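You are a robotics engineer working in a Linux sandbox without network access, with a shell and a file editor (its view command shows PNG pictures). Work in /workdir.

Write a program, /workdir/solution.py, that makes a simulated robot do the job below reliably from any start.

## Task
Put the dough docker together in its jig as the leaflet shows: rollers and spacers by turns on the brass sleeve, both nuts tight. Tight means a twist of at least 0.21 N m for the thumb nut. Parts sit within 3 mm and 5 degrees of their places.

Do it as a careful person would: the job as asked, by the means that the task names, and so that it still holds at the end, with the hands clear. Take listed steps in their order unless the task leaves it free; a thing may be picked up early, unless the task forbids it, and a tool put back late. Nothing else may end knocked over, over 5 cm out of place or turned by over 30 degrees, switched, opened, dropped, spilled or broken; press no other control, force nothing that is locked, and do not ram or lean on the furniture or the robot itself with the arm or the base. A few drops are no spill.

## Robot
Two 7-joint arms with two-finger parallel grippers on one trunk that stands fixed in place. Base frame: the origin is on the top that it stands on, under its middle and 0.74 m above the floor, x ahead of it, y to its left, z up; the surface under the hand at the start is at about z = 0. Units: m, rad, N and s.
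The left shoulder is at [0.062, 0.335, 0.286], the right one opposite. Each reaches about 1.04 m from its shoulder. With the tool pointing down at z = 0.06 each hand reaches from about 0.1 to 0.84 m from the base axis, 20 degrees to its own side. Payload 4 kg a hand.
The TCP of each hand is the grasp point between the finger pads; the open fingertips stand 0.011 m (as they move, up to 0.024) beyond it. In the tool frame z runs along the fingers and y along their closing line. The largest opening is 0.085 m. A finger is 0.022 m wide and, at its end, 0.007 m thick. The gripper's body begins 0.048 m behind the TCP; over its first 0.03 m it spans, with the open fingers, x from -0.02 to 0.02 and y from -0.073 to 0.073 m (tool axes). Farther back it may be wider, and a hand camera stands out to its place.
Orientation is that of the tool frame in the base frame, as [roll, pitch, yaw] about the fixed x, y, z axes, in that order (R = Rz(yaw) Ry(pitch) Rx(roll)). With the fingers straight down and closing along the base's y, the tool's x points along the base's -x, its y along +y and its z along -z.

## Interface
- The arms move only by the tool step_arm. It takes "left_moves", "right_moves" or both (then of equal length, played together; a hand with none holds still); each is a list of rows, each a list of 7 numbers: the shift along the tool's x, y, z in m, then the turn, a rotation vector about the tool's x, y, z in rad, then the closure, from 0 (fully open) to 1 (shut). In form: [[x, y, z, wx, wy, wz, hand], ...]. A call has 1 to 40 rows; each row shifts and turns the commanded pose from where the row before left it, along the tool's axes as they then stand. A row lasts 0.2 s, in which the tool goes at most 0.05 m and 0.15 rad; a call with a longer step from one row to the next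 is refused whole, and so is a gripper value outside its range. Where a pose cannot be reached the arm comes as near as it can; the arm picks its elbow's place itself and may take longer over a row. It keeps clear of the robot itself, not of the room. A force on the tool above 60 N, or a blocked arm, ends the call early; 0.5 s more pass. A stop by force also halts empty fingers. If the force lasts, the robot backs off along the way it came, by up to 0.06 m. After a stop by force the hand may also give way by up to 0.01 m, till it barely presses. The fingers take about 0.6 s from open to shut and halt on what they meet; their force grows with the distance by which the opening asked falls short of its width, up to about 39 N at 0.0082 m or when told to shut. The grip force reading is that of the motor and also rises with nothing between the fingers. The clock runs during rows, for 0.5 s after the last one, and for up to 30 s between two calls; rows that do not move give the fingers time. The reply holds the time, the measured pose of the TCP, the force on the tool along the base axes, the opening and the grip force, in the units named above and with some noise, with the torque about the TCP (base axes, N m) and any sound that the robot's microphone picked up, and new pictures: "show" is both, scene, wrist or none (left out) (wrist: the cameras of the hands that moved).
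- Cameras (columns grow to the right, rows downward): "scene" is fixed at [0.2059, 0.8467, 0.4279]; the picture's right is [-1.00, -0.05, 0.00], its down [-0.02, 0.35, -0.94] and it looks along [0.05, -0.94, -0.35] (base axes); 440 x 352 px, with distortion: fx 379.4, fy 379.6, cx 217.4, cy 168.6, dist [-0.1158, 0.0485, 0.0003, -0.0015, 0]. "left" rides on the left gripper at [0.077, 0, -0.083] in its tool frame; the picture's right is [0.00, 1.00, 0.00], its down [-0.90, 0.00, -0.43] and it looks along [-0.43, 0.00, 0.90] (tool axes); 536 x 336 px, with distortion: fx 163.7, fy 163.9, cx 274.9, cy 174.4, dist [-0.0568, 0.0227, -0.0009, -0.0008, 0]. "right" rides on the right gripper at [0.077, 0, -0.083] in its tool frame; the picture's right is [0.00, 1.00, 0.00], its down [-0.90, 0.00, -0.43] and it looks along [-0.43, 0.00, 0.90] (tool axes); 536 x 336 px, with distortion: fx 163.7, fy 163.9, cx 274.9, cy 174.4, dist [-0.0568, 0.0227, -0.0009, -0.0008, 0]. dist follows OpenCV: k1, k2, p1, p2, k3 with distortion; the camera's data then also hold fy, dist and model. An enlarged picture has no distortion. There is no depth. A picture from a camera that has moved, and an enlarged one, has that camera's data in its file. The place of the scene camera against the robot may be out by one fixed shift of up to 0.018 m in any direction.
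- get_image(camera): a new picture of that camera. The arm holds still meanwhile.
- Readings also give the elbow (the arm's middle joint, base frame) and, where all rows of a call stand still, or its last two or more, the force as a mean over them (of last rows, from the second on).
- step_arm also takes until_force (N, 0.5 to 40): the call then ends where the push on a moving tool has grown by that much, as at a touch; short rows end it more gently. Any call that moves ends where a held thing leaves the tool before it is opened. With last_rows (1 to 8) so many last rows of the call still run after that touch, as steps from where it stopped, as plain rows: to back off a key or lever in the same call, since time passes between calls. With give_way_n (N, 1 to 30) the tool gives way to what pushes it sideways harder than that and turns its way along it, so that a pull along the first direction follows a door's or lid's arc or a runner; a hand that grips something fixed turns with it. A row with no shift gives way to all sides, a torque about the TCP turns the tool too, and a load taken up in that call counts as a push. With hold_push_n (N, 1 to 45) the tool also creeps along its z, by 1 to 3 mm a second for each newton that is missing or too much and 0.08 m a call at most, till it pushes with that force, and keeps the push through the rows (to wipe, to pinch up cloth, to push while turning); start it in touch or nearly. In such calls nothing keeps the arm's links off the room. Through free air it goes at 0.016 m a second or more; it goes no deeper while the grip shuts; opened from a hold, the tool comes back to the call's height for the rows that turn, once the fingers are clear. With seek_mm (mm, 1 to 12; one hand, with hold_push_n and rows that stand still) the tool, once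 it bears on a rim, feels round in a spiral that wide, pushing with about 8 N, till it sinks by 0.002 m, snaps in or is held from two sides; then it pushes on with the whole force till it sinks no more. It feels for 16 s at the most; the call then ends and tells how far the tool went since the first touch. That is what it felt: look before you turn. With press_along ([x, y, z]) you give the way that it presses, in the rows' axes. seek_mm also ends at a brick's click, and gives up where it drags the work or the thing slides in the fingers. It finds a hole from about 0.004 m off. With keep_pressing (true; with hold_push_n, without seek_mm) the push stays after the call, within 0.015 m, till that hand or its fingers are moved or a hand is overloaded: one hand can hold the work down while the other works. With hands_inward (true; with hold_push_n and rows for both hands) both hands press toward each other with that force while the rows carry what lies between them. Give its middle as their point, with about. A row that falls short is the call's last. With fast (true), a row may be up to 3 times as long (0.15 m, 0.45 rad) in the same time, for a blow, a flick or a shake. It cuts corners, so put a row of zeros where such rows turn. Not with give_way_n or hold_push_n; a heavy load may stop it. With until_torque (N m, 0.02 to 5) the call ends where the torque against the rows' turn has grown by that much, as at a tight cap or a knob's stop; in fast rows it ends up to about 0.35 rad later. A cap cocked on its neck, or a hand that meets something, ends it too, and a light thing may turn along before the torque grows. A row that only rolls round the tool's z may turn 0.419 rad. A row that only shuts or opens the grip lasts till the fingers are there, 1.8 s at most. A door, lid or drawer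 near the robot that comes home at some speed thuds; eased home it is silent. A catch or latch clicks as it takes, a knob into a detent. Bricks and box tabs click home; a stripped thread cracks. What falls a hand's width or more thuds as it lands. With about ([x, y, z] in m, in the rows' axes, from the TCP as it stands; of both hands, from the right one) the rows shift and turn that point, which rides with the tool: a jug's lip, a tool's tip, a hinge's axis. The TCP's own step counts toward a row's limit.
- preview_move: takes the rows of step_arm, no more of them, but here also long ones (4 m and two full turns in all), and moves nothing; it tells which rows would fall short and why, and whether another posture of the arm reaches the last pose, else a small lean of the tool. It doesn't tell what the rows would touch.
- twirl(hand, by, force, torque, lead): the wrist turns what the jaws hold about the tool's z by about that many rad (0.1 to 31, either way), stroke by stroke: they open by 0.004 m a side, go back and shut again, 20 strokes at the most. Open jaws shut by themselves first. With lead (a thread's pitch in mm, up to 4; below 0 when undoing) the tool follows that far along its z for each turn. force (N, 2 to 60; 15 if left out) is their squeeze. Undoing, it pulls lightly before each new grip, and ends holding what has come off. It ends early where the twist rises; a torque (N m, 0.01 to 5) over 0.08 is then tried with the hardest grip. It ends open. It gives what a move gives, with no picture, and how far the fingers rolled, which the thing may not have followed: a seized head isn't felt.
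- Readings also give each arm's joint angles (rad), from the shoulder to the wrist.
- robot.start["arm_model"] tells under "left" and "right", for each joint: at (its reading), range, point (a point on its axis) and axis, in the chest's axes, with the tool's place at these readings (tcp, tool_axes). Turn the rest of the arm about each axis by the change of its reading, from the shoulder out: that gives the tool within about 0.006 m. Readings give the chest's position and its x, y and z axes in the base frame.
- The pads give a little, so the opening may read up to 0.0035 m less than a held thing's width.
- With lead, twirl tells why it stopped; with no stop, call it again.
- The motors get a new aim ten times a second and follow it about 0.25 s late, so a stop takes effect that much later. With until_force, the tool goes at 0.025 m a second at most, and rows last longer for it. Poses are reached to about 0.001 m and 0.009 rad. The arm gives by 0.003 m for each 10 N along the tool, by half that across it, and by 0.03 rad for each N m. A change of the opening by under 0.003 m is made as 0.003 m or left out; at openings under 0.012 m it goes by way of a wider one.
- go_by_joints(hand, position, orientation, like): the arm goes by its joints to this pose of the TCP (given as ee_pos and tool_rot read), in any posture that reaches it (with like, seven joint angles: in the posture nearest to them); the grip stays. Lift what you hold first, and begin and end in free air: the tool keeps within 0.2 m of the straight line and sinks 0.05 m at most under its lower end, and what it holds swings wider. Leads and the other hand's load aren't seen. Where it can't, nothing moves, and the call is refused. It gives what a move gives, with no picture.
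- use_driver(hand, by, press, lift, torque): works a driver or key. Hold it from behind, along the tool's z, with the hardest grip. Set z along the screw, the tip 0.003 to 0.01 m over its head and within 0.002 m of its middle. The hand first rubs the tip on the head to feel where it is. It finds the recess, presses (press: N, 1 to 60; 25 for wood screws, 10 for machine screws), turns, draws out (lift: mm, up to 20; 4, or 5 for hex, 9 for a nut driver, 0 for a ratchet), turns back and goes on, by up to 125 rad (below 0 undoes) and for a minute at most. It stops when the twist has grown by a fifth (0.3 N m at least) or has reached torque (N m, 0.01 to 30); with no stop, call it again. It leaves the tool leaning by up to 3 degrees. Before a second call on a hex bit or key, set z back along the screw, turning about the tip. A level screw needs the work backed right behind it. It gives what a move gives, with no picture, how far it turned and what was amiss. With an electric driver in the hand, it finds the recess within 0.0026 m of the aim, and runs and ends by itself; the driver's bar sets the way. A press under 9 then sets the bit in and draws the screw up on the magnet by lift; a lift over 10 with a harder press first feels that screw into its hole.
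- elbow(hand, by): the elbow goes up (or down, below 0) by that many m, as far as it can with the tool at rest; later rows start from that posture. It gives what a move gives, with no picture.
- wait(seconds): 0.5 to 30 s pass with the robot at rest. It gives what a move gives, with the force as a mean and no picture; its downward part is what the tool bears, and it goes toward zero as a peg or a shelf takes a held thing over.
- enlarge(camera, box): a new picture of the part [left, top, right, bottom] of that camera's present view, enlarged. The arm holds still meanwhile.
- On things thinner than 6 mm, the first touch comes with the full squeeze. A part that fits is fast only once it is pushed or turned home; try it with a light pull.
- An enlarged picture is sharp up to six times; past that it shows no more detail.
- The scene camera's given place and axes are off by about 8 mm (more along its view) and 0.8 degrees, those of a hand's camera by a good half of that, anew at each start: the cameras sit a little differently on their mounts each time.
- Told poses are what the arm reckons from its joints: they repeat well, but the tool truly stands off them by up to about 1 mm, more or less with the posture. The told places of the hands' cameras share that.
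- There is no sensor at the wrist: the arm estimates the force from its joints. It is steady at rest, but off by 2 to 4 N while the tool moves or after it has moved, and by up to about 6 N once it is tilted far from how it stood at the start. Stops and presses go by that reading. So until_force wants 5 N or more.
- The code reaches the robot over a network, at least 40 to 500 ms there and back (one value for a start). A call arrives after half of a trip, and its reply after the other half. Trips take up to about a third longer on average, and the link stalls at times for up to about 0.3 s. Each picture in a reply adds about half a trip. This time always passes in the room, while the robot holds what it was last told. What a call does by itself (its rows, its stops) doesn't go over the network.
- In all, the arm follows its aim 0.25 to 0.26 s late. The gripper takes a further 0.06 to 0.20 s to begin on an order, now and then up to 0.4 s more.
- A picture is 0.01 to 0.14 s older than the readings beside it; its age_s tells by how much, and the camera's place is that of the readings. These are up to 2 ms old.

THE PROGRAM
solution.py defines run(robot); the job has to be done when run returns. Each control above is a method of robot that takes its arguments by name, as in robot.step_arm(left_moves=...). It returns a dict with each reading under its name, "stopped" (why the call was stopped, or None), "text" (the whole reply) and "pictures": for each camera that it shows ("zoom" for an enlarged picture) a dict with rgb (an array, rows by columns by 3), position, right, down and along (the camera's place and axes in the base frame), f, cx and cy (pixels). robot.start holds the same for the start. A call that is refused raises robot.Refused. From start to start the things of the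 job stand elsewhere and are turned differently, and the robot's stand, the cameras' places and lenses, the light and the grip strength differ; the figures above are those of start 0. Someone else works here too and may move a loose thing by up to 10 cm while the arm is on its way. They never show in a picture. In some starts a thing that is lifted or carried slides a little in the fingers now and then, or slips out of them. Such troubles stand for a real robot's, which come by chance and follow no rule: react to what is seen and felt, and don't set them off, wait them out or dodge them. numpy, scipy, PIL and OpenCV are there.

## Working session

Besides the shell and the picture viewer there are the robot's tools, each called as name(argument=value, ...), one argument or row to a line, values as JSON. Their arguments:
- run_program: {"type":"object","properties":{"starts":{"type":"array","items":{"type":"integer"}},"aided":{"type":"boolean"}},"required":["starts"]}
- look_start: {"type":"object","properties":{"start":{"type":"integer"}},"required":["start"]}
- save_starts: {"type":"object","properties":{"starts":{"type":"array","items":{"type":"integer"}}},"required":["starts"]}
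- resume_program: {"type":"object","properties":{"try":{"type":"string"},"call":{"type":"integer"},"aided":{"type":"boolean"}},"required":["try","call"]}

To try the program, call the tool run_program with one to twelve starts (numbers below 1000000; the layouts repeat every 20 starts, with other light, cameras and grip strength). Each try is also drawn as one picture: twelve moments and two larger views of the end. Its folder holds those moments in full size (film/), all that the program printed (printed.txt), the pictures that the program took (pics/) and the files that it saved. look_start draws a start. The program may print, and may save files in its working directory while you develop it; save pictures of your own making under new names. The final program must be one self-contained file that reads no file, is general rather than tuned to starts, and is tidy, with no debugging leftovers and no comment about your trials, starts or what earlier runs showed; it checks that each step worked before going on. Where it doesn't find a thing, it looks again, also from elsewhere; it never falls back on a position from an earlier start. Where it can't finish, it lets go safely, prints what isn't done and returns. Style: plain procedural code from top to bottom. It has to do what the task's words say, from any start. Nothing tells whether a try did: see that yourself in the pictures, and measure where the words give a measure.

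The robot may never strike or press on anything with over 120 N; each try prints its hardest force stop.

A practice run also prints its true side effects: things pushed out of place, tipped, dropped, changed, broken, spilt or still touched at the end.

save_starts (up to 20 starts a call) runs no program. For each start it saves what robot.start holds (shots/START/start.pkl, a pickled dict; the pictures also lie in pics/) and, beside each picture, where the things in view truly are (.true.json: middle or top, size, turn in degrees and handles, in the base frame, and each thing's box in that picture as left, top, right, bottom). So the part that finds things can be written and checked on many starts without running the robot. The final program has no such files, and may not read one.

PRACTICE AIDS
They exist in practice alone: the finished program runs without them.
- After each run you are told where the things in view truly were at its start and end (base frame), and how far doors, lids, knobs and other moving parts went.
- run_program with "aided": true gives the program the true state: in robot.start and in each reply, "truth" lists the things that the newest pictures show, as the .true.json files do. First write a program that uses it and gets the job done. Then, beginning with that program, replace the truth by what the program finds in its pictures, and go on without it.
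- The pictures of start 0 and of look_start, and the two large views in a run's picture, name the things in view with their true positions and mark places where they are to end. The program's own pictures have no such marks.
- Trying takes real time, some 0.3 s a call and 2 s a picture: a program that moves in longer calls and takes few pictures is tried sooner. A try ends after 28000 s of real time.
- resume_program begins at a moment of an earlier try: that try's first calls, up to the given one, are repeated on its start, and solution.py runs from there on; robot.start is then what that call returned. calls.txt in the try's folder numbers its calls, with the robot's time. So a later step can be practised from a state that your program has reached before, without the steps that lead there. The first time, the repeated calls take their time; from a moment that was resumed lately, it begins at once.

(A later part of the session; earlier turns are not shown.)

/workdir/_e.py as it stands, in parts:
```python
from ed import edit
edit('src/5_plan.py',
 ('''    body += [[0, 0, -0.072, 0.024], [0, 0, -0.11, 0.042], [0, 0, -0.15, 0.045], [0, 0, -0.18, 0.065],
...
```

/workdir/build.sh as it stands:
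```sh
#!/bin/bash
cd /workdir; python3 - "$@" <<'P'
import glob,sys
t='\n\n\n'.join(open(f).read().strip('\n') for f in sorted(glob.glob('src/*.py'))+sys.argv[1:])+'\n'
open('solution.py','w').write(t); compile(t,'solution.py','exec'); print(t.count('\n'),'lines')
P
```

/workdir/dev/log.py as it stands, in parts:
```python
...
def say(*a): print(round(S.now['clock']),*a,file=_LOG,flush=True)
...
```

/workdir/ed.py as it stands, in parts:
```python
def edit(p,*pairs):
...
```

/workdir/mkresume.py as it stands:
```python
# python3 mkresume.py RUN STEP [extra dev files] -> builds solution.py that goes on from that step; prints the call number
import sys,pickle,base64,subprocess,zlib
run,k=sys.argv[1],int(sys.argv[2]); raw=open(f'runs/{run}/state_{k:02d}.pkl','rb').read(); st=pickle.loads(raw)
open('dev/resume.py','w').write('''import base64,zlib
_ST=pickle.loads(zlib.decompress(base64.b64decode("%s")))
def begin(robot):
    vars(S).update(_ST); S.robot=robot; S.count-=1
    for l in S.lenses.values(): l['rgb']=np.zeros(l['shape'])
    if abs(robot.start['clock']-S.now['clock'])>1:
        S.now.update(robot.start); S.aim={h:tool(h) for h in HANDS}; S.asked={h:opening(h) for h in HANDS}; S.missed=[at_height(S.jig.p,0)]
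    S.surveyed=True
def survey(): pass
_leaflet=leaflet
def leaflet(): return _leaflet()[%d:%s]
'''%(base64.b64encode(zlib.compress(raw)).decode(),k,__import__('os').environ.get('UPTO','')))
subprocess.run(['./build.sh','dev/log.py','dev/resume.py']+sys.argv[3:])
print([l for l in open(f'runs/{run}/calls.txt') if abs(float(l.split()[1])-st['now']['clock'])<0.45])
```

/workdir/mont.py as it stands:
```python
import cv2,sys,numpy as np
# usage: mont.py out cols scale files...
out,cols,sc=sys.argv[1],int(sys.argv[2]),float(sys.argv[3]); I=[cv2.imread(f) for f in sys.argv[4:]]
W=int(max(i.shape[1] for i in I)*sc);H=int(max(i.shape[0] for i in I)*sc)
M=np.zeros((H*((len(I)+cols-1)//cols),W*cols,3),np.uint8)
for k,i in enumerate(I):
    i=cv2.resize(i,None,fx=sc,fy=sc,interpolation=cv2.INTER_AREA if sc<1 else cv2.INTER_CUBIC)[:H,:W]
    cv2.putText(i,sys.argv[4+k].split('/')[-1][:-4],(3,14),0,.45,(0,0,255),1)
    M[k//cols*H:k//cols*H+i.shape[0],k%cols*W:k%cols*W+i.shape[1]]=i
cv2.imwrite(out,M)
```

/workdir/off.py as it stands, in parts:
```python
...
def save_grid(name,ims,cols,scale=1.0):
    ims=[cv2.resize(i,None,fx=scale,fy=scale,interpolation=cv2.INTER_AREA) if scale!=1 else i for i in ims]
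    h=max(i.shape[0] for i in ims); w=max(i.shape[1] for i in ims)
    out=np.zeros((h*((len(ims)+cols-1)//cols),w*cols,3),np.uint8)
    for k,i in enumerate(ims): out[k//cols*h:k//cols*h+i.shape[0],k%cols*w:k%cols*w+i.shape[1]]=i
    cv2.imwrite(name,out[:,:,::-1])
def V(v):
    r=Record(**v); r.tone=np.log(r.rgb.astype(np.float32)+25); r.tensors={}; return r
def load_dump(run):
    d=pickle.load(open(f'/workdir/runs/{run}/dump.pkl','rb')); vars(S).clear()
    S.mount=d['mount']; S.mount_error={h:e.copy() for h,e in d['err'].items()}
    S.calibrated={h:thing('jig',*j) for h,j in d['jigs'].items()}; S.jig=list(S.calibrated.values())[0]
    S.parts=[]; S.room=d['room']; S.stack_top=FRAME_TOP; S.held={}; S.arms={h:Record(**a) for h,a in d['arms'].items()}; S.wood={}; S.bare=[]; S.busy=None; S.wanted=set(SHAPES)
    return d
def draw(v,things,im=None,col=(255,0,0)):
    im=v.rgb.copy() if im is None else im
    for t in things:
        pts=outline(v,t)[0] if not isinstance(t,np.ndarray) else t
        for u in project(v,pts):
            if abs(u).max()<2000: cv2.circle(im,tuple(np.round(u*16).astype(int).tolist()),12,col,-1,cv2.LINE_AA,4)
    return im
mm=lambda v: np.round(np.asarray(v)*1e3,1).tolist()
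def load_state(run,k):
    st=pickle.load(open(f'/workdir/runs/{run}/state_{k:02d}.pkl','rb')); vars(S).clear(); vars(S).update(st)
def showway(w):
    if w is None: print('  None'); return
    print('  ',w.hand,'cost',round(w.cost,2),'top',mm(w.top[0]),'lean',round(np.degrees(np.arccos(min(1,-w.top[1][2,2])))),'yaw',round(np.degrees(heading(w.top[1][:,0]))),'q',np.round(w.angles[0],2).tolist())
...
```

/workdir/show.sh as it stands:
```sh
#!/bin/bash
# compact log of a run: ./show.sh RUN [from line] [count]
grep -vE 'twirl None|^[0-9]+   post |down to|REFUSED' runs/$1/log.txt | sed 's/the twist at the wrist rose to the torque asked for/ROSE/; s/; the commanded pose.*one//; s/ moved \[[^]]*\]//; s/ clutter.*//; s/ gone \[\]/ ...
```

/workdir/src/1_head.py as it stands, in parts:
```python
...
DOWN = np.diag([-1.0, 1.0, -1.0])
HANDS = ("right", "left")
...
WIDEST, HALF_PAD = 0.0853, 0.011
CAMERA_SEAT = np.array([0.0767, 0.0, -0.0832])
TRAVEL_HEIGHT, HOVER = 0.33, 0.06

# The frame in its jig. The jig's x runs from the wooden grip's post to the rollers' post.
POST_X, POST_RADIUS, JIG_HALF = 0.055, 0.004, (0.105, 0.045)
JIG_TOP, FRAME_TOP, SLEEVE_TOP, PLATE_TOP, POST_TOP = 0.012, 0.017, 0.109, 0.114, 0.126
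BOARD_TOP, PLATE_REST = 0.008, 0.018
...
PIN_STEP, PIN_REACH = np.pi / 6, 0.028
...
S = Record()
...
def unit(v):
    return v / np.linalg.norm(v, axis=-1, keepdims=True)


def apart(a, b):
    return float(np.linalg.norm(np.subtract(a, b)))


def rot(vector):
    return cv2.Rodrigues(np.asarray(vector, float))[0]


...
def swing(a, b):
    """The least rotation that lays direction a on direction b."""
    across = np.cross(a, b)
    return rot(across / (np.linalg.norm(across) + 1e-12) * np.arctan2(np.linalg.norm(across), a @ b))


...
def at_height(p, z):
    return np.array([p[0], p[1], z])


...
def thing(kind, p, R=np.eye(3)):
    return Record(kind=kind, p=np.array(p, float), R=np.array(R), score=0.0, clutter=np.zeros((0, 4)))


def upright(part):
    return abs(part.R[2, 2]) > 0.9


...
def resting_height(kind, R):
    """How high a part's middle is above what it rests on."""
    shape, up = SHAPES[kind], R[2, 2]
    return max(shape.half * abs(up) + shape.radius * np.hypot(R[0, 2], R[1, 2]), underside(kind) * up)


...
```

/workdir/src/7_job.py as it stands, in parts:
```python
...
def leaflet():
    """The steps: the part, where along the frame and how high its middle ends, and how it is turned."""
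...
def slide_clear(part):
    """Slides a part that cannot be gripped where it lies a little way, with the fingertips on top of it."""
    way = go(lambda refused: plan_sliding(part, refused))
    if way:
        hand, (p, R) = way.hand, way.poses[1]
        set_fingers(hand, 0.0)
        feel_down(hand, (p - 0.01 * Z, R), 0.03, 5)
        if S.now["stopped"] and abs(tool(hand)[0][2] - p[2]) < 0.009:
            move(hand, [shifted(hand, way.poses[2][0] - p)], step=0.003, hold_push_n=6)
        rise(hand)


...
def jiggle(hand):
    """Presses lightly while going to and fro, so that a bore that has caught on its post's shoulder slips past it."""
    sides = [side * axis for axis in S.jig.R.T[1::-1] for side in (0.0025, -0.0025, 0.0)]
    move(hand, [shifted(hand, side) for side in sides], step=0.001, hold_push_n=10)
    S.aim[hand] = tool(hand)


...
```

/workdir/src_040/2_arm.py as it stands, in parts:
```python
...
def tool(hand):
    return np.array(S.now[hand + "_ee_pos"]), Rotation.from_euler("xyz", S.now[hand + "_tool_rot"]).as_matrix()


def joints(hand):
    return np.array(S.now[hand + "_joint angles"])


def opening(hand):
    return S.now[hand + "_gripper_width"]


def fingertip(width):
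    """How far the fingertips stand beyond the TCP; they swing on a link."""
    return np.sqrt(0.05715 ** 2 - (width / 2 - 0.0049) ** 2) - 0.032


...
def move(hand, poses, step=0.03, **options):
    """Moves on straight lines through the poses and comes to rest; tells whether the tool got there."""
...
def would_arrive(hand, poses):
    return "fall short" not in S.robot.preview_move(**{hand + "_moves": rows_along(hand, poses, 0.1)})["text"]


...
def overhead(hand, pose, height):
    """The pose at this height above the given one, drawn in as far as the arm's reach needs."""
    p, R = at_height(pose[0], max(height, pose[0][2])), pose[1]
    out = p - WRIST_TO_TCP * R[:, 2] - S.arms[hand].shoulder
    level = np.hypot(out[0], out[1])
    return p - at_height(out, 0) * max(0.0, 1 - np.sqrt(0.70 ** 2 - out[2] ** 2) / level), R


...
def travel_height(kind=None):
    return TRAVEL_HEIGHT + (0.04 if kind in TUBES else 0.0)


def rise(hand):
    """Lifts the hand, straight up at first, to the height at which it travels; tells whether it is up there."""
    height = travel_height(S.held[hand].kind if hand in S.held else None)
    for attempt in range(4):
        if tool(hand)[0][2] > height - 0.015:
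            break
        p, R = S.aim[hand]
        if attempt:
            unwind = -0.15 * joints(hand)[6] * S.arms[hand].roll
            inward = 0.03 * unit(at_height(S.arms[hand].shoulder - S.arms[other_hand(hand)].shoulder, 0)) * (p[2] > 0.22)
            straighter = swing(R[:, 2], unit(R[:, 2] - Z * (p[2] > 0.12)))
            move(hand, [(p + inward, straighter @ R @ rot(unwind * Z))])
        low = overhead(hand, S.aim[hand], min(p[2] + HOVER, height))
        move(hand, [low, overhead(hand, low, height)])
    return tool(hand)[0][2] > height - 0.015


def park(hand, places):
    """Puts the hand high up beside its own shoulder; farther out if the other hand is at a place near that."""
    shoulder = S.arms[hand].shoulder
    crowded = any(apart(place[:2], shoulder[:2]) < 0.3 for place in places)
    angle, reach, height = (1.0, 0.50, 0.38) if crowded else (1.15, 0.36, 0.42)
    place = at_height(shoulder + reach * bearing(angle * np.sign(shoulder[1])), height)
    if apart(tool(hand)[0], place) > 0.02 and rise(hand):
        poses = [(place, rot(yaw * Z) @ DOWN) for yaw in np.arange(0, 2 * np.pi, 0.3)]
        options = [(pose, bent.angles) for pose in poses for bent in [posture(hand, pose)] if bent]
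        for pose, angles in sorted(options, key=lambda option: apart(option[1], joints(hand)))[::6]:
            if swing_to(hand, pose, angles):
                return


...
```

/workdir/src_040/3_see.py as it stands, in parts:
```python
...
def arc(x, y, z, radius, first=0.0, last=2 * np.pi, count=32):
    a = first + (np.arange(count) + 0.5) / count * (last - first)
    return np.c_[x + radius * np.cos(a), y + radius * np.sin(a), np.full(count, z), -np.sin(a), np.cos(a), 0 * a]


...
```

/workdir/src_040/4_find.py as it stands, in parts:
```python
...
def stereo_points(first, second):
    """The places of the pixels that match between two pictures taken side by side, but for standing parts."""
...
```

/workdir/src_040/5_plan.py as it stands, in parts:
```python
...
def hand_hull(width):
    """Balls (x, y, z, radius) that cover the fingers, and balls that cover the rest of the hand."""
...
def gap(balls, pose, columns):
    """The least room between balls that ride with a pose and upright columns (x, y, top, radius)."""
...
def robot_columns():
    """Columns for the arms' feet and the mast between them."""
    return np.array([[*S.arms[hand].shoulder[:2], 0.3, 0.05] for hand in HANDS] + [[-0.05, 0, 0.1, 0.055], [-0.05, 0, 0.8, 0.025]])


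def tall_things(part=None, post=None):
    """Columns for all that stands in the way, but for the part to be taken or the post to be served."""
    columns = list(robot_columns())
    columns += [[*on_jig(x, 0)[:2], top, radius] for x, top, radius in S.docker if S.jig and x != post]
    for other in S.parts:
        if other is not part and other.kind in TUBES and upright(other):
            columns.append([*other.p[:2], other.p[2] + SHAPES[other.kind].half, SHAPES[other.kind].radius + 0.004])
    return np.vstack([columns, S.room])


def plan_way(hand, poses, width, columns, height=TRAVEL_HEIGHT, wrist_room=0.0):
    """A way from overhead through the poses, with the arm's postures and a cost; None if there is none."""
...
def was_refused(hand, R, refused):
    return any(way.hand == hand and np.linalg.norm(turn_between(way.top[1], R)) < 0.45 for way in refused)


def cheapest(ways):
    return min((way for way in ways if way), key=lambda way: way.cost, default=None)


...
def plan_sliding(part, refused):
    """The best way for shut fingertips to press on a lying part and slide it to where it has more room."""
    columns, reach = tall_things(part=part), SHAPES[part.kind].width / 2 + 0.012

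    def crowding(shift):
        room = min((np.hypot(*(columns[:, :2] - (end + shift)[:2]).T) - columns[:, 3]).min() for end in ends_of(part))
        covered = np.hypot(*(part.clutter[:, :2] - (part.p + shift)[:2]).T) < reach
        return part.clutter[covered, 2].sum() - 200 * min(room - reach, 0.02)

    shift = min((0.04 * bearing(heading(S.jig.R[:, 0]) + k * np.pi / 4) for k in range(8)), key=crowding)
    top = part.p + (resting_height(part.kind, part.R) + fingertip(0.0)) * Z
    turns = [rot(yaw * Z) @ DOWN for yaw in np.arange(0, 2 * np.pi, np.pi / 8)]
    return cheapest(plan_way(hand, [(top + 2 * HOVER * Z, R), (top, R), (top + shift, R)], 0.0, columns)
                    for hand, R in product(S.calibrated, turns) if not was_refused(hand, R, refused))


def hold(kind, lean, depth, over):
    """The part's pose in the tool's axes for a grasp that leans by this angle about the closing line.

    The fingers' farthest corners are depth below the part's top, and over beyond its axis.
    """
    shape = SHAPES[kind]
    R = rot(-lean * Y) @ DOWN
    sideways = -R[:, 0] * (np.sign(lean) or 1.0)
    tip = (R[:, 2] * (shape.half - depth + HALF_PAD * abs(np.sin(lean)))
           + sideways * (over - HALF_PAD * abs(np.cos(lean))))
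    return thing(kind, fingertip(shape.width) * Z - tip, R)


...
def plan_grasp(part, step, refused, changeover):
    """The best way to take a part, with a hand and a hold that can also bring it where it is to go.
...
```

View /workdir/m.png

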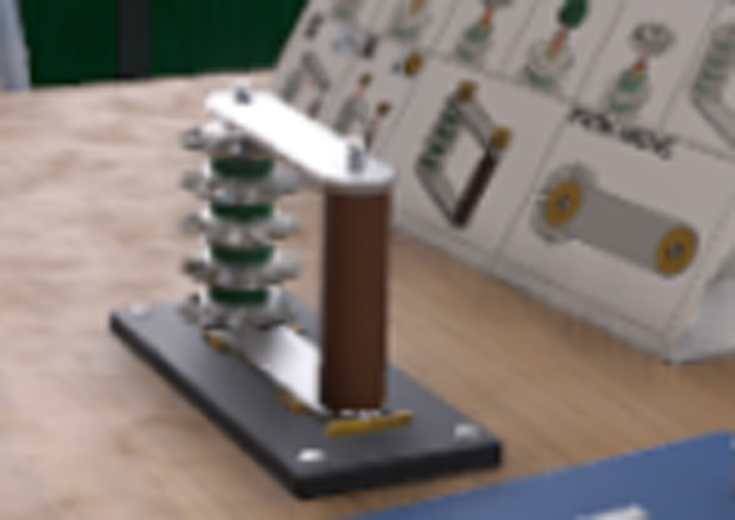

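```bash
cd /workdir && ls runs/041_start217/film; python3 mont.py m.png 2 0.8 runs/041_start217/film/09*.png runs/041_start217/film/10*.png; awk '$2>1008 && $2<1026' runs/041_start217/calls.txt | tr '\n' ';'; cat > _a.py <<'P'
from off import *
load_state('041_start217',13)
for h in HANDS: print(h,np.round(joints(h),2),mm(tool(h)[0]),S.now[h+'_elbow'],mm(S.arms[h].shoulder))
P
python3 _a.py
```

```text
00_0s.png
01_52s.png
02_99s.png
03_185s.png
04_296s.png
05_461s.png
06_633s.png
07_932s.png
08_1148s.png
09_1411s.png
10_1657s.png
11_2060s.png
515 1008.2 s enlarge;516 1009.5 s step_arm;517 1009.6 s enlarge;518 1010.7 s preview_move;519 1012.8 s step_arm;520 1014.2 s step_arm;521 1015.4 s step_arm;522 1017.1 s step_arm;523 1018.7 s step_arm;524 1020.5 s step_arm;525 1020.8 s preview_move;526 1021.8 s step_arm;527 1022.7 s step_arm;528 1023.5 s step_arm;529 1024.3 s step_arm;530 1025.2 s step_arm;right [-1.08  0.11  0.08  1.38 -0.    1.66 -1.38] [206.9, -658.4, 419.8] [0.0772, -0.3739, 0.7041] [59.9, -330.0, 285.8]
left [ 0.93  0.25 -0.03  2.    0.01  0.89  1.29] [260.4, 45.5, 185.2] [0.127, 0.249, 0.693] [59.9, 330.0, 285.8]
```

View /workdir/m.png

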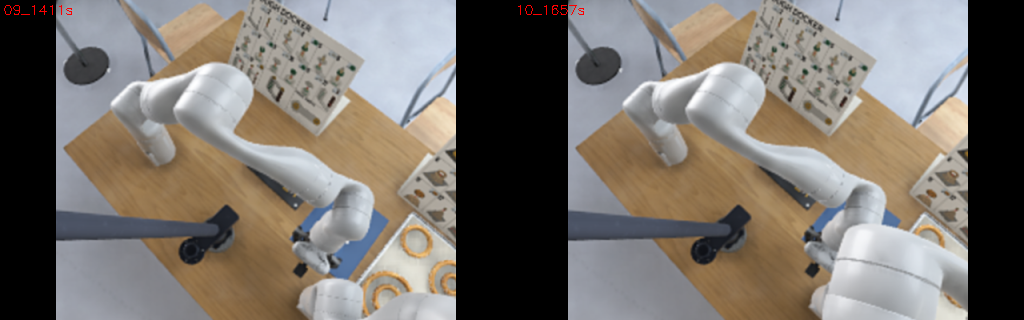

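```bash
cd /workdir; cat > _a.py <<'P'
from off import *
d=load_dump('033_start124')
vs=[e for e in d['examine'] if e[1]=='roller'][-1][0]
load_state('033_start124',9)
ims=[]
col=np.vstack([arc(-0.05,0,z,r,count=60)[:,:3] for z,r in((0,0.055),(0.1,0.055),(0.1,0.025),(0.2,0.025))])
tiles=[V(t) for t in d['tiles']]
near=sorted(tiles,key=lambda v:apart(v.p[:2],[-0.05,0]))[:2]
for v in [V(x) for x in vs]+near: ims.append(draw(v,[col]))
save_grid('m.png',ims,2,1.0)
P
python3 _a.py
```

```text
(no output)
```

View /workdir/m.png

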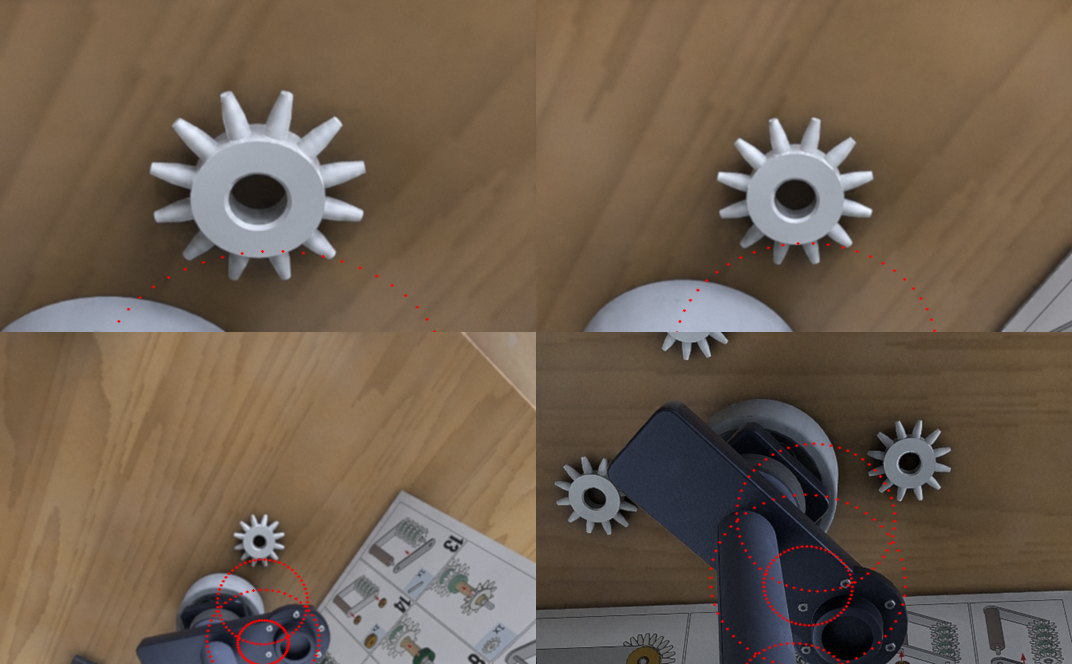

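```bash
cd /workdir && cat > _a.py <<'P'
from off import *
P=[]
for run in ['033_start124','041_start204','041_start217','041_start200','041_start203','041_start210','022_start64','033_start120']:
    try: d=load_dump(run)
    except Exception as e: print(run,e); continue
    for a,b in d['pairs']:
        a,b=V(a),V(b)
        if apart(a.p[:2],[0,0])<0.3:
            p=stereo_points(a,b); P.append(p[(abs(p[:,0]+0.02)<0.14)&(abs(p[:,1])<0.12)&(p[:,2]>0.02)])
P=np.vstack(P); print(len(P))
print('     '+' '.join(f'{y:4d}' for y in range(-90,91,10)))
for x in range(70,-131,-10):
    row=[]
    for y in range(-90,91,10):
        z=P[(abs(P[:,0]*1e3-x)<5)&(abs(P[:,1]*1e3-y)<5),2]
        row.append(f'{np.percentile(z,85)*1e3:4.0f}' if len(z)>60 else '   .')
    print(f'{x:4d} '+' '.join(row))
P
python3 _a.py; python3 -c "
import cv2,numpy as np
a=cv2.imread('start0/pics/000_scene.png'); cv2.imwrite('m.png',cv2.resize(a,None,fx=1.6,fy=1.6))"
```

```text
60207
      -90  -80  -70  -60  -50  -40  -30  -20  -10    0   10   20   30   40   50   60   70   80   90
  70    .    .    .    .    .    .  100  101  103  104  107  108  109    .    .    .    .    .    .
  60    .    .    .    .    .    .  100  102  105  111  109  106  107    .    .    .    .    .    .
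  50    .    .    .    .    .    .  101  103  107  108  109  108  108    .    .    .    .    .    .
  40    .    .    .    .    .   56  103  105  106  106  109  108  105    .    .    .    .    .    .
  30    .    .    .    .    .   54  103  105  105  109  111  108  103   58    .    .    .    .    .
  20    .    .    .    .   30   59  102  103  108  111  111  108  102   63   57    .    .    .    .
  10    .    .    .    .   37   62  103  107  112  122  116  111  103   61   49  105    .    .    .
   0    .    .    .    .   44   61  104  111  157  163  162  121  101   58   47    .    .    .    .
 -10    .    .    .    .   44   56   92  137  173  178  165  129   99   56   42    .    .    .    .
 -20    .    .    .    .   44   56   98  169  224  235  226  116  102   54   41    .    .    .    .
 -30    .    .    .    .   46   56   99  214  270  277  260  107   96   48    .    .    .    .    .
 -40    .    .    .    .    .   50   98  257  313  318  311  216   80   40    .    .    .    .    .
 -50    .    .    .    .    .   86  107  320  333  330  272  246   64    .    .    .    .    .    .
 -60    .    .    .    .    .   97  107  327  333  268  282  281    .    .    .    .    .    .    .
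 -70    .    .    .    .    .    .  104  332  328  275  286  275    .    .    .    .    .    .    .
 -80    .    .    .    .    .    .  104    .  274  275  283  276    .    .    .    .    .    .    .
 -90    .    .    .    .    .    .    .    .    .    .  279    .    .    .    .    .    .    .    .
-100    .    .    .    .    .    .    .    .    .    .    .    .    .    .    .    .    .    .    .
-110    .    .    .    .    .    .    .    .    .    .    .    .    .    .    .    .    .    .    .
-120    .    .    .    .    .    .    .    .    .    .    .    .    .    .    .    .    .    .    .
-130    .    .    .    .    .    .    .    .    .    .    .    .    .    .    .    .    .    .    .
```

View /workdir/m.png

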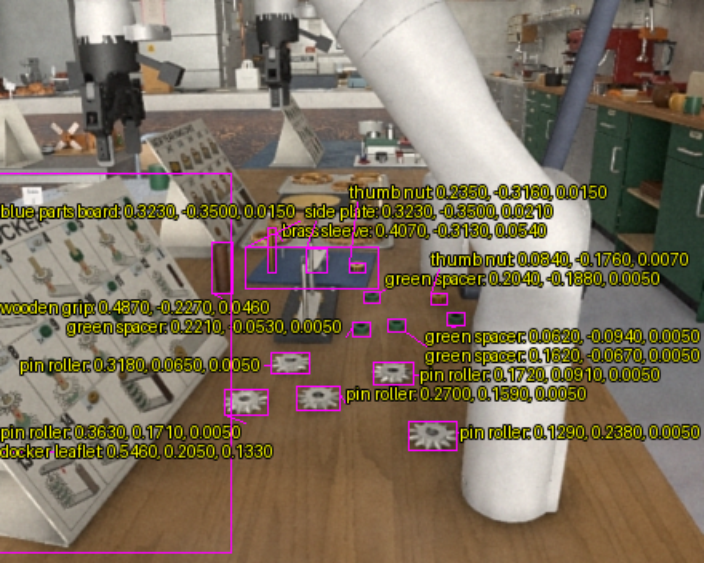

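```bash
cd /workdir && cat > plans.py <<'P'
# offline: plan_grasp for every surveyed part of saved runs; prints those near the robot or without a plan
from off import *
out={}
for f in sorted(glob.glob('runs/041*/state_00.pkl')+glob.glob('runs/033*/state_00.pkl'))[int(sys.argv[2])::2]:
    run=f.split('/')[1]; load_state(run,0); steps=leaflet()
    S.docker=[(x, POST_TOP + 0.002, POST_RADIUS + 0.002) for x in (POST_X, -POST_X)]+[(POST_X,0.1,PIN_REACH)]
    for p in list(S.parts):
        if p.score<0.6 or min(apart(p.p[:2],c) for c in [(0,0),(0.06,0.33),(0.06,-0.33)])>0.17: continue
        step=[s for s in steps if s.kind==p.kind][-1]
        w=plan_grasp(p,step,[],0.0)
        print(run[9:],p.kind,np.round(p.p[:2]*1e3).astype(int),'T'*(not upright(p)),w and (w.hand[0],round(w.cost,1),round(np.degrees(np.arccos(min(1,-w.top[1][2,2]))))),flush=True)
P
(python3 plans.py x 0 > _o1.txt & python3 plans.py x 1 > _o2.txt; wait); cat _o1.txt _o2.txt | sort > _old.txt
python3 - <<'P'
from ed import edit
edit('src/5_plan.py',(('    """Columns for the arms\' feet and the mast',"\n\ndef tall_things"),'''    """Columns for the arms' feet, and for the mast that leans back from its foot and bracket between them."""
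    mast = [[x, 0.0, top, radius] for x, top, radius in ((0.0, 0.06, 0.05), (0.04, 0.105, 0.033), (-0.05, 0.105, 0.033),
                                                         (-0.025, 0.25, 0.022), (-0.06, 0.4, 0.025), (-0.11, 0.8, 0.03))]
    return np.array([[*S.arms[hand].shoulder[:2], 0.3, 0.05] for hand in HANDS] + mast)
'''))
P
sed -n '/^def robot_columns/,/^def tall_things/p' src/5_plan.py
(python3 plans.py x 0 > _o1.txt & python3 plans.py x 1 > _o2.txt; wait); cat _o1.txt _o2.txt | sort > _new.txt; paste _old.txt <(sed 's/.*\] *T\? *//' _new.txt) | sed 's/np.float64//g; s/[(),'"'"']//g' | column -t | cut -c1-90
```

```text
def robot_columns():
    """Columns for the arms' feet, and for the mast that leans back from its foot and bracket between them."""
    mast = [[x, 0.0, top, radius] for x, top, radius in ((0.0, 0.06, 0.05), (0.04, 0.105, 0.033), (-0.05, 0.105, 0.033),
                                                         (-0.025, 0.25, 0.022), (-0.06, 0.4, 0.025), (-0.11, 0.8, 0.03))]
    return np.array([[*S.arms[hand].shoulder[:2], 0.3, 0.05] for hand in HANDS] + mast)


def tall_things(part=None, post=None):bash: column: command not found
```

```bash
cd /workdir && paste _old.txt <(sed 's/.*\] *T\? *//' _new.txt) | sed 's/np.float64//g; s/[(),'"'"']//g; s/  */ /g' | cut -c1-90
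```

```text
120 nut [ 84 -176] l 0.1 0	l 0.1 0
120 spacer [ 61 -95] l 0.3 0	l 0.7 0
122 nut [ 149 -246] l 1.2 0	l 1.2 0
124 roller [-63 -76] None	r 3.6 6
124 roller [71 91] r 0.7 0	r 1.3 0
125 grip [ 142 -416] T r 1.5 37	r 1.5 37
125 nut [ 153 -199] l 0.1 0	l 0.1 0
125 nut [ 216 -326] l 0.3 0	l 0.3 0
125 roller [105 72] r 0.7 0	r 1.2 0
125 roller [203 258] r 0.7 0	r 0.7 0
125 spacer [126 -70] l 0.2 0	l 0.3 0
128 nut [ 185 -330] l 1.0 10	l 1.0 10
128 spacer [154 -2] l 0.5 0	l 0.5 0
129 nut [ 132 -393] r 3.6 40	r 3.6 40
129 nut [ 203 -405] l 1.5 20	l 1.5 20
129 roller [121 88] r 0.7 0	r 0.8 0
129 spacer [ 201 -250] l 0.2 0	l 0.2 0
131 nut [ 206 -269] l 0.2 0	l 0.2 0
131 roller [ 76 118] r 0.7 0	r 0.7 0
132 nut [ 92 -349] T None	None
132 spacer [148 -12] l 0.5 0	l 0.5 0
138 roller [206 250] r 0.7 0	r 0.7 0
138 spacer [ 156 -210] l 0.2 0	l 0.2 0
139 nut [ 51 -197] l 0.8 0	l 0.7 10
139 nut [ 134 -367] l 2.6 20	l 2.6 20
139 roller [106 203] r 1.3 0	r 1.3 0
139 spacer [ 158 -199] l 1.0 0	l 1.0 0
139 spacer [118 -66] l 0.3 0	l 0.4 0
200 nut [ 85 -175] l 0.1 0	l 0.1 0
200 roller [129 238] r 1.8 6	r 1.8 6
200 spacer [ 62 -94] l 0.3 0	l 0.6 0
202 nut [ 150 -245] l 1.2 0	l 1.2 0
203 nut [ 127 -261] l 1.5 20	l 1.5 20
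203 roller [104 97] r 0.7 0	r 0.7 0
203 roller [156 249] r 1.4 6	r 1.4 6
204 roller [-61 -75] r 3.7 6	r 3.7 6
204 roller [72 94] r 0.6 0	r 1.0 0
206 nut [ 170 -269] l 0.9 10	l 0.9 10
206 nut [ 215 -351] l 0.3 0	l 0.3 0
206 spacer [ 168 -208] l 0.1 0	l 0.1 0
206 spacer [148 -44] l 0.4 0	l 0.4 0
207 spacer [ 112 -207] l 0.8 0	l 0.8 0
207 spacer [146 -51] l 0.4 0	l 0.4 0
210 nut [ 164 -238] l 0.6 0	l 0.6 0
210 roller [182 218] r 0.7 0	r 0.7 0
210 spacer [126 28] l 0.8 0	l 1.2 10
213 roller [119 -24] l 0.4 0	l 1.3 0
213 spacer [ 143 -221] l 0.7 0	l 0.7 0
214 spacer [197 395] l 4.3 40	l 4.3 40
216 nut [ 143 -228] l 0.9 0	l 0.9 0
217 nut [ 136 -226] T l 3.7 18	l 3.7 29
217 nut [ 171 -301] l 1.1 10	l 1.1 10
217 roller [ 66 185] r 0.9 0	r 0.9 0
217 roller [205 362] r 1.1 0	r 1.1 0
217 spacer [107 -71] l 1.1 0	l 1.1 0
217 spacer [138 66] r 0.8 0	r 0.8 0
217 spacer [88 59] r 0.8 0	r 1.9 0
```

```bash
cd /workdir && cat > _a.py <<'P'
from off import *
import off
for run in ('041_start204','033_start124','022_start64'):
    try: load_state(run,9)
    except Exception as e: print(run,e); continue
    if not hasattr(S,'docker'): continue
    step=leaflet()[9]
    for p in [p for p in S.parts if p.kind=='roller']:
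        print(run,mm(p.p),'room near',len(S.room[np.hypot(*(S.room[:,:2]-p.p[:2]).T)<0.12]),np.round(np.hypot(*(S.room[:,:2]-p.p[:2]).T).min(),3))
        for dx,dy,a in((0,0,0),(2,2,0),(-2,2,0),(0,-2,0),(0,0,10),(0,0,20)):
            q=thing('roller',np.array([-0.062+dx*1e-3,-0.076+dy*1e-3,0.005]),rot(np.radians(a)*Z)@p.R); S.parts=[q]
            n=0; refused=[]
            while n<4:
                w=plan_grasp(q,step,refused,0.0)
                if w is None: break
                if n==0:
                    f,b=hand_hull(w.width); txt=(w.hand,round(w.cost,1),'gap robot',mm(gap(b,w.poses[1],robot_columns())),'room',mm(gap(b,w.poses[1],S.room)))
                refused.append(w); n+=1
            print('   ',dx,dy,a,n,txt if n else None)
P
python3 _a.py
```

```text
041_start204 [-60.7, -75.5, 7.4] room near 0 0.121
    0 0 0 1 ('right', np.float64(3.9), 'gap robot', 5.7, 'room', 33.9)
    2 2 0 1 ('right', np.float64(4.0), 'gap robot', 3.6, 'room', 33.9)
    -2 2 0 1 ('right', np.float64(3.9), 'gap robot', 3.9, 'room', 33.9)
    0 -2 0 1 ('right', np.float64(3.8), 'gap robot', 7.7, 'room', 33.9)
    0 0 10 2 ('right', np.float64(3.7), 'gap robot', 3.7, 'room', 33.9)
    0 0 20 1 ('right', np.float64(3.8), 'gap robot', 5.0, 'room', 33.9)
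033_start124 [-62.9, -76.2, 6.4] room near 2 0.112
    0 0 0 1 ('right', np.float64(3.9), 'gap robot', 5.7, 'room', 33.9)
    2 2 0 1 ('right', np.float64(4.0), 'gap robot', 3.6, 'room', 33.9)
    -2 2 0 1 ('right', np.float64(3.9), 'gap robot', 3.9, 'room', 33.4)
    0 -2 0 1 ('right', np.float64(3.9), 'gap robot', 7.7, 'room', 33.9)
    0 0 10 2 ('right', np.float64(3.7), 'gap robot', 3.8, 'room', 31.2)
    0 0 20 1 ('right', np.float64(3.8), 'gap robot', 5.0, 'room', 32.4)
```

```bash
cd /workdir && python3 - <<'P'
from ed import edit
edit('src/5_plan.py',("""    mast = [[x, 0.0, top, radius] for x, top, radius in ((0.0, 0.06, 0.05), (0.04, 0.105, 0.033), (-0.05, 0.105, 0.033),
                                                         (-0.025, 0.25, 0.022), (-0.06, 0.4, 0.025), (-0.11, 0.8, 0.03))]
    return np.array([[*S.arms[hand].shoulder[:2], 0.3, 0.05] for hand in HANDS] + mast)
""","""    feet = [[*S.arms[hand].shoulder[:2], 0.3, 0.05] for hand in HANDS]
    return np.array(feet + [[x, 0.0, top, radius] for x, top, radius in MAST])
"""),
("for the mast that leans back from its foot and bracket between them.","for the mast between them."),
(("    top = part.p + (resting_height(part.kind, part.R) + fingertip(0.0)) * Z","\n\ndef hold("),"""    for lean in (0.0, 0.35, 0.6):
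        ways = []
        for hand, yaw in product(S.calibrated, np.arange(0, 2 * np.pi, np.pi / 8)):
            R = rot(yaw * Z) @ DOWN @ rot(-lean * Y)
            top = part.p + resting_height(part.kind, part.R) * Z - R @ [HALF_PAD * (lean > 0), 0, fingertip(0.0)]
            if not was_refused(hand, R, refused):
                ways.append(plan_way(hand, [(top + 2 * HOVER * Z, R), (top, R), (top + shift, R)], 0.0, columns))
        if any(ways):
            break
    return cheapest(ways)
"""))
edit('src/1_head.py',("TRAVEL_HEIGHT, HOVER = 0.33, 0.06\n","""TRAVEL_HEIGHT, HOVER = 0.33, 0.06

# The robot's mast leans back from a foot and a bracket; here as columns: x, top, radius.
MAST = ((0.0, 0.06, 0.048), (0.04, 0.1, 0.03), (-0.05, 0.1, 0.03), (-0.025, 0.25, 0.016), (-0.06, 0.4, 0.018), (-0.11, 0.8, 0.02))
"""))
edit('src/2_arm.py',(("def rise(hand):","\n\ndef park("),'''def ways_out(hand):
    """Poses from which a blocked hand may rise: farther from the robot, straighter, or with its wrist unwound."""
    p, R = S.aim[hand]
    away = unit(at_height(p - min(robot_columns()[:, :3], key=lambda column: apart(column[:2], p[:2])), 0))
    straighter = swing(R[:, 2], unit(R[:, 2] - Z)) @ R
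    unwound = straighter @ rot(-0.2 * joints(hand)[6] * S.arms[hand].roll * Z)
    balls, columns = np.vstack(hand_hull(opening(hand))), tall_things()
    poses = [(p + reach * away, axes) for reach in (0.0, 0.03, 0.06) for axes in (R, straighter, unwound)]
    return [pose for pose in poses if gap(balls, pose, columns) >= min(gap(balls, (p, R), columns), 0.01)]


def rise(hand):
    """Lifts the hand, straight up at first, to the height at which it travels; tells whether it is up there."""
    height = travel_height(S.held[hand].kind if hand in S.held else None)
    for attempt in range(3):
        if tool(hand)[0][2] > height - 0.015:
            break
        paths = []
        for start in ways_out(hand) if attempt else [S.aim[hand]]:
            low = overhead(hand, start, min(start[0][2] + HOVER, height))
            paths.append([start, low, overhead(hand, low, height)])
        move(hand, next((path for path in paths[:-1] if would_arrive(hand, path)), paths[-1]))
    return tool(hand)[0][2] > height - 0.015
'''))
edit('src/7_job.py',("step=0.003, hold_push_n=6)","step=0.003, hold_push_n=6, press_along=(-R[2]).tolist())"),
("step=0.001, hold_push_n=10)","step=0.001, hold_push_n=10, press_along=(-tool(hand)[1][2]).tolist())"))
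P
python3 _a.py; cat > _e.py <<'P'
from off import *
load_state('041_start204',9)
p=[p for p in S.parts if p.kind=='roller'][0]; p.p=np.array([-0.055,-0.06,0.005])
w=plan_sliding(p,[]); showway(w); print([mm(q[0]) for q in w.poses]); R=w.poses[1][1]
print([mm(w.poses[1][0]+R@[s*HALF_PAD,0,fingertip(0)]) for s in (1,-1)])
P
python3 _e.py; UPTO=14 python3 mkresume.py 041_start217 12
```

```text
041_start204 [-60.7, -75.5, 7.4] room near 0 0.121
    0 0 0 2 ('right', np.float64(3.2), 'gap robot', 7.5, 'room', 33.9)
    2 2 0 2 ('right', np.float64(3.2), 'gap robot', 5.9, 'room', 33.9)
    -2 2 0 3 ('right', np.float64(3.2), 'gap robot', 5.3, 'room', 33.9)
    0 -2 0 3 ('left', np.float64(2.4), 'gap robot', 6.7, 'room', 33.9)
    0 0 10 2 ('right', np.float64(3.5), 'gap robot', 10.7, 'room', 33.9)
    0 0 20 1 ('right', np.float64(3.5), 'gap robot', 12.0, 'room', 33.9)
033_start124 [-62.9, -76.2, 6.4] room near 2 0.112
    0 0 0 2 ('right', np.float64(3.2), 'gap robot', 7.6, 'room', 32.7)
    2 2 0 2 ('right', np.float64(3.2), 'gap robot', 6.0, 'room', 33.9)
    -2 2 0 3 ('right', np.float64(3.2), 'gap robot', 5.4, 'room', 30.3)
    0 -2 0 3 ('left', np.float64(2.3), 'gap robot', 6.6, 'room', 33.9)
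    0 0 10 2 ('right', np.float64(3.5), 'gap robot', 10.8, 'room', 31.2)
    0 0 20 1 ('right', np.float64(3.5), 'gap robot', 12.0, 'room', 32.4)
   left cost 1.57 top [-55.0, -58.2, 330.0] lean 20 yaw -90 q [1.8, 0.48, 0.0, 1.21, -0.08, 1.79, -0.23]
[[-55.0, -58.2, 157.2], [-55.0, -58.2, 37.2], [-83.4, -86.4, 37.2]]
[[-55.0, -60.0, 10.0], [-55.0, -39.3, 17.5]]
1812 lines
['432 672.3 s step_arm\n', '433 672.4 s enlarge\n']
```

resume_program(
  try="041_start217",
  call=433,
)

```text
start 217: the program ran to its end; ended at 1276 s after 130 calls; force stops 0; side effects: none; picture: runs/045_start217/film.png
truly, at the start (base frame, m): brass sleeve middle [0.342, -0.202, 0.054], turned -87.0 degrees; wooden grip middle [0.177, -0.094, 0.046], turned -99.0 degrees; pin roller middle [0.228, 0.245, 0.005], turned -56.0 degrees; pin roller middle [0.066, 0.187, 0.005], turned -31.0 degrees; pin roller middle [0.205, 0.364, 0.005], turned -130.0 degrees; pin roller middle [0.225, 0.13, 0.005], turned 72.0 degrees; pin roller middle [0.384, 0.157, 0.005], turned -42.0 degrees; green spacer middle [0.138, 0.067, 0.005], turned -83.0 degrees; green spacer middle [0.188, 0.0, 0.005], turned 88.0 degrees; green spacer middle [0.088, 0.059, 0.005], turned 42.0 degrees; green spacer middle [0.107, -0.071, 0.005], turned 169.0 degrees; side plate middle [0.265, -0.252, 0.021], turned -87.0 degrees; thumb nut middle [0.137, -0.227, 0.012], turned 84.0 degrees; thumb nut middle [0.172, -0.302, 0.015], turned 9.0 degrees; docker leaflet middle [0.544, 0.21, 0.133], turned -89.0 degrees; docker frame middle [0.26, -0.01, 0.069], turned -90.0 degrees
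truly, at the end (base frame, m): brass sleeve middle [0.261, 0.045, 0.063], turned -66.0 degrees; wooden grip middle [0.26, -0.065, 0.063], turned -107.0 degrees; pin roller middle [0.261, 0.045, 0.062], turned -59.0 degrees; pin roller middle [0.261, 0.046, 0.081], turned -44.0 degrees; pin roller middle [0.261, 0.045, 0.101], turned -149.0 degrees; pin roller middle [0.261, 0.045, 0.022], turned -3.0 degrees; pin roller middle [0.261, 0.046, 0.042], turned -46.0 degrees; green spacer middle [0.261, 0.046, 0.032], turned 114.0 degrees; side plate middle [0.261, -0.01, 0.111], turned -91.0 degrees; thumb nut middle [0.261, 0.045, 0.121], turned 133.0 degrees; thumb nut middle [0.259, -0.065, 0.121], turned -6.0 degrees; docker frame middle [0.26, -0.01, 0.069], turned -91.0 degrees; blue parts board middle [0.265, -0.252, 0.015], turned -87.0 degrees; chocolate figure seven middle [0.135, -0.72, 0.037], turned -90.0 degrees; chocolate star topper middle [0.165, -0.625, 0.039], turned -90.0 degrees; chocolate figure two middle [0.135, -0.78, 0.037], turned -90.0 degrees
```

```bash
cd /workdir; ./show.sh 045_start217 1 60 140
```

```text
672 STEP 12 nut at 672.3
679   plan nut [136.3, -226.5, 15.9] left refused 1
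698 examine left nut True [136.3, -227.6, 13.8] tilt 44 0.78
698   plan nut [136.3, -227.6, 13.8] left refused 1
708   grasp True lean 28 cost 4.07 w 0.03 34.8
714   in hand [-0.1, 0.2, 0.0] [-0.0, -0.3, 0.1] stay/slid 0.69 0.69 w 0.03
720   SET DOWN
720   TAKE FAILED nut
741   noted new [('nut', [449.4, -199.9, 12.2], 0.92)]
748 examine left nut True [449.8, -200.0, 9.0] tilt 0 0.82
758   grasp True lean 0 cost 0.08 w 0.03 35.0
763   in hand [-0.4, 0.2, -0.0] [0.0, -0.1, 0.0] stay/slid 0.56 0.55 w 0.03
771   on post nut 6.8 0.68
969    ! twirl ROSE [] [260.7, 45.2, 142.9] 1.902
982    ! twirl ROSE [] [260.6, 45.8, 142.6] 0.035
995    ! twirl ROSE [] [261.2, 45.3, 142.4] 0.035
997   screwed True
1004   on post nut -1.1 0.68
1004 STEP 13 nut at 1003.9
1026 examine left nut True [172.3, -301.9, 17.0] tilt 0 0.81
1036   grasp True lean 10 cost 0.86 w 0.0296 34.7
1040   in hand [0.1, 0.2, 0.0] [-0.0, -0.1, 0.0] stay/slid 0.65 0.66 w 0.0296
1049   on post nut 7.2 0.68
1237    ! twirl ROSE [] [259.6, -65.3, 143.9] 1.99
1250    ! twirl ROSE [] [258.8, -65.7, 142.9] 0.035
1262    ! twirl ROSE [] [259.4, -64.8, 142.6] 0.017
1265   screwed True
1274   on post nut -0.7 0.69
1276 END cpu 13
```

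```bash
cd /workdir; awk '$2>812 && $2<832' runs/041_start206/calls.txt | tr '\n' ';'; grep -A7 "STEP 11" runs/041_start206/log.txt | cut -c1-120; cat > dev/risetest.py <<'P'
def do_step(step):
    hand='left'; S.busy=hand; S.jig=S.calibrated[hand]; S.missed=[]; S.asked[hand]=0.0; S.held[hand]=hold('nut',0.17,0.0095,0.012)
    say('from',mm(tool(hand)[0])); say('rise',rise(hand),mm(tool(hand)[0]))
P
UPTO=14 python3 mkresume.py 041_start217 13 dev/risetest.py
```

```text
453 815.2 s step_arm;454 815.5 s enlarge;455 816.2 s enlarge;456 817.0 s enlarge;457 819.0 s step_arm;458 821.7 s step_arm;459 826.0 s step_arm;460 828.8 s step_arm;461 830.4 s step_arm;462 830.9 s preview_move;780 STEP 11 plate at 779.6
790   noted new [('nut', [234.4, -504.1, 20.3], 0.6)] gone []
798 examine left plate True [386.9, -332.3, 20.5] moved [0.1, 0.3, 0.0] tilt 0 0.88 clutter 676
810   grasp True lean 10 cost 0.54 w 0.032 25.9
815   in hand [-0.3, 0.2, 0.0] [0.0, -0.1, -0.1] stay/slid 0.8 0.8 w 0.032
815   post [0.5, -0.1] [0.33, 0.82]
822     down to 111.3 off [0.6, -0.3] skew [-0.8, -1.9, -0.0]
826     slide ended [360.5, -109.2, 133.8] [-1.9, 3.1, 5.7]
1817 lines
['506 995.3 s step_arm\n', '507 995.4 s enlarge\n']
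```

resume_program(
  try="041_start217",
  call=524,
)

```text
start 217: the program ran to its end; ended at 1040 s after 13 calls; force stops 0; side effects: none; picture: runs/046_start217/film.png
truly, at the start (base frame, m): brass sleeve middle [0.342, -0.202, 0.054], turned -87.0 degrees; wooden grip middle [0.177, -0.094, 0.046], turned -99.0 degrees; pin roller middle [0.228, 0.245, 0.005], turned -56.0 degrees; pin roller middle [0.066, 0.187, 0.005], turned -31.0 degrees; pin roller middle [0.205, 0.364, 0.005], turned -130.0 degrees; pin roller middle [0.225, 0.13, 0.005], turned 72.0 degrees; pin roller middle [0.384, 0.157, 0.005], turned -42.0 degrees; green spacer middle [0.138, 0.067, 0.005], turned -83.0 degrees; green spacer middle [0.188, 0.0, 0.005], turned 88.0 degrees; green spacer middle [0.088, 0.059, 0.005], turned 42.0 degrees; green spacer middle [0.107, -0.071, 0.005], turned 169.0 degrees; side plate middle [0.265, -0.252, 0.021], turned -87.0 degrees; thumb nut middle [0.137, -0.227, 0.012], turned 84.0 degrees; thumb nut middle [0.172, -0.302, 0.015], turned 9.0 degrees; docker leaflet middle [0.544, 0.21, 0.133], turned -89.0 degrees; docker frame middle [0.26, -0.01, 0.069], turned -90.0 degrees
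truly, at the end (base frame, m): wooden grip middle [0.259, -0.065, 0.063], turned -106.0 degrees; pin roller middle [0.261, 0.046, 0.062], turned -59.0 degrees; pin roller middle [0.261, 0.046, 0.081], turned -44.0 degrees; pin roller middle [0.261, 0.046, 0.101], turned -150.0 degrees; pin roller middle [0.261, 0.045, 0.022], turned -4.0 degrees; pin roller middle [0.261, 0.046, 0.042], turned -46.0 degrees; side plate middle [0.26, -0.01, 0.111], turned -91.0 degrees; thumb nut middle [0.452, -0.199, 0.007], turned 112.0 degrees; thumb nut middle [0.261, 0.045, 0.121], turned 7.0 degrees; blue parts board middle [0.265, -0.251, 0.015], turned -87.0 degrees; docker frame middle [0.26, -0.01, 0.069], turned -91.0 degrees; chocolate figure seven middle [0.135, -0.72, 0.037], turned -90.0 degrees; chocolate figure two middle [0.135, -0.78, 0.037], turned -90.0 degrees; almond ring middle [0.365, -0.59, 0.011], turned -90.0 degrees; almond ring middle [0.365, -0.59, 0.011], turned -90.0 degrees; chocolate figure two middle [0.135, -0.84, 0.037], turned -90.0 degrees
```

```bash
cd /workdir; cut -c1-150 runs/046_start217/log.txt; tail -22 runs/046_start217/calls.txt | tr '\n' ';'
```

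```text
1020 from [127.8, -227.5, 58.7]
1022    ! move short [127.8, -227.2, 109.0] [127.8, -227.5, 330.0] [1.44, 0.8, 0.17, 1.34, -0.34, 1.07, 1.92]
1025 rise True [143.6, -202.5, 328.9]
1030   in hand [-7.8, 0.1, -0.3] [0.2, -23.6, 0.1] stay/slid 0.3 0.54 w 0.0278
1037   SET DOWN
1040 END cpu 0
516 1009.5 s step_arm;517 1009.6 s enlarge;518 1010.7 s preview_move;519 1012.8 s step_arm;520 1014.2 s step_arm;521 1015.4 s step_arm;522 1017.1 s step_arm;523 1018.7 s step_arm;524 1020.5 s step_arm;525 1021.7 s step_arm;526 1021.9 s preview_move;527 1022.1 s preview_move;528 1022.2 s preview_move;529 1024.8 s step_arm;530 1025.2 s preview_move;531 1030.4 s step_arm;532 1030.5 s enlarge;533 1032.6 s step_arm;534 1034.3 s step_arm;535 1035.7 s step_arm;536 1037.1 s step_arm;537 1040.0 s step_arm;
```

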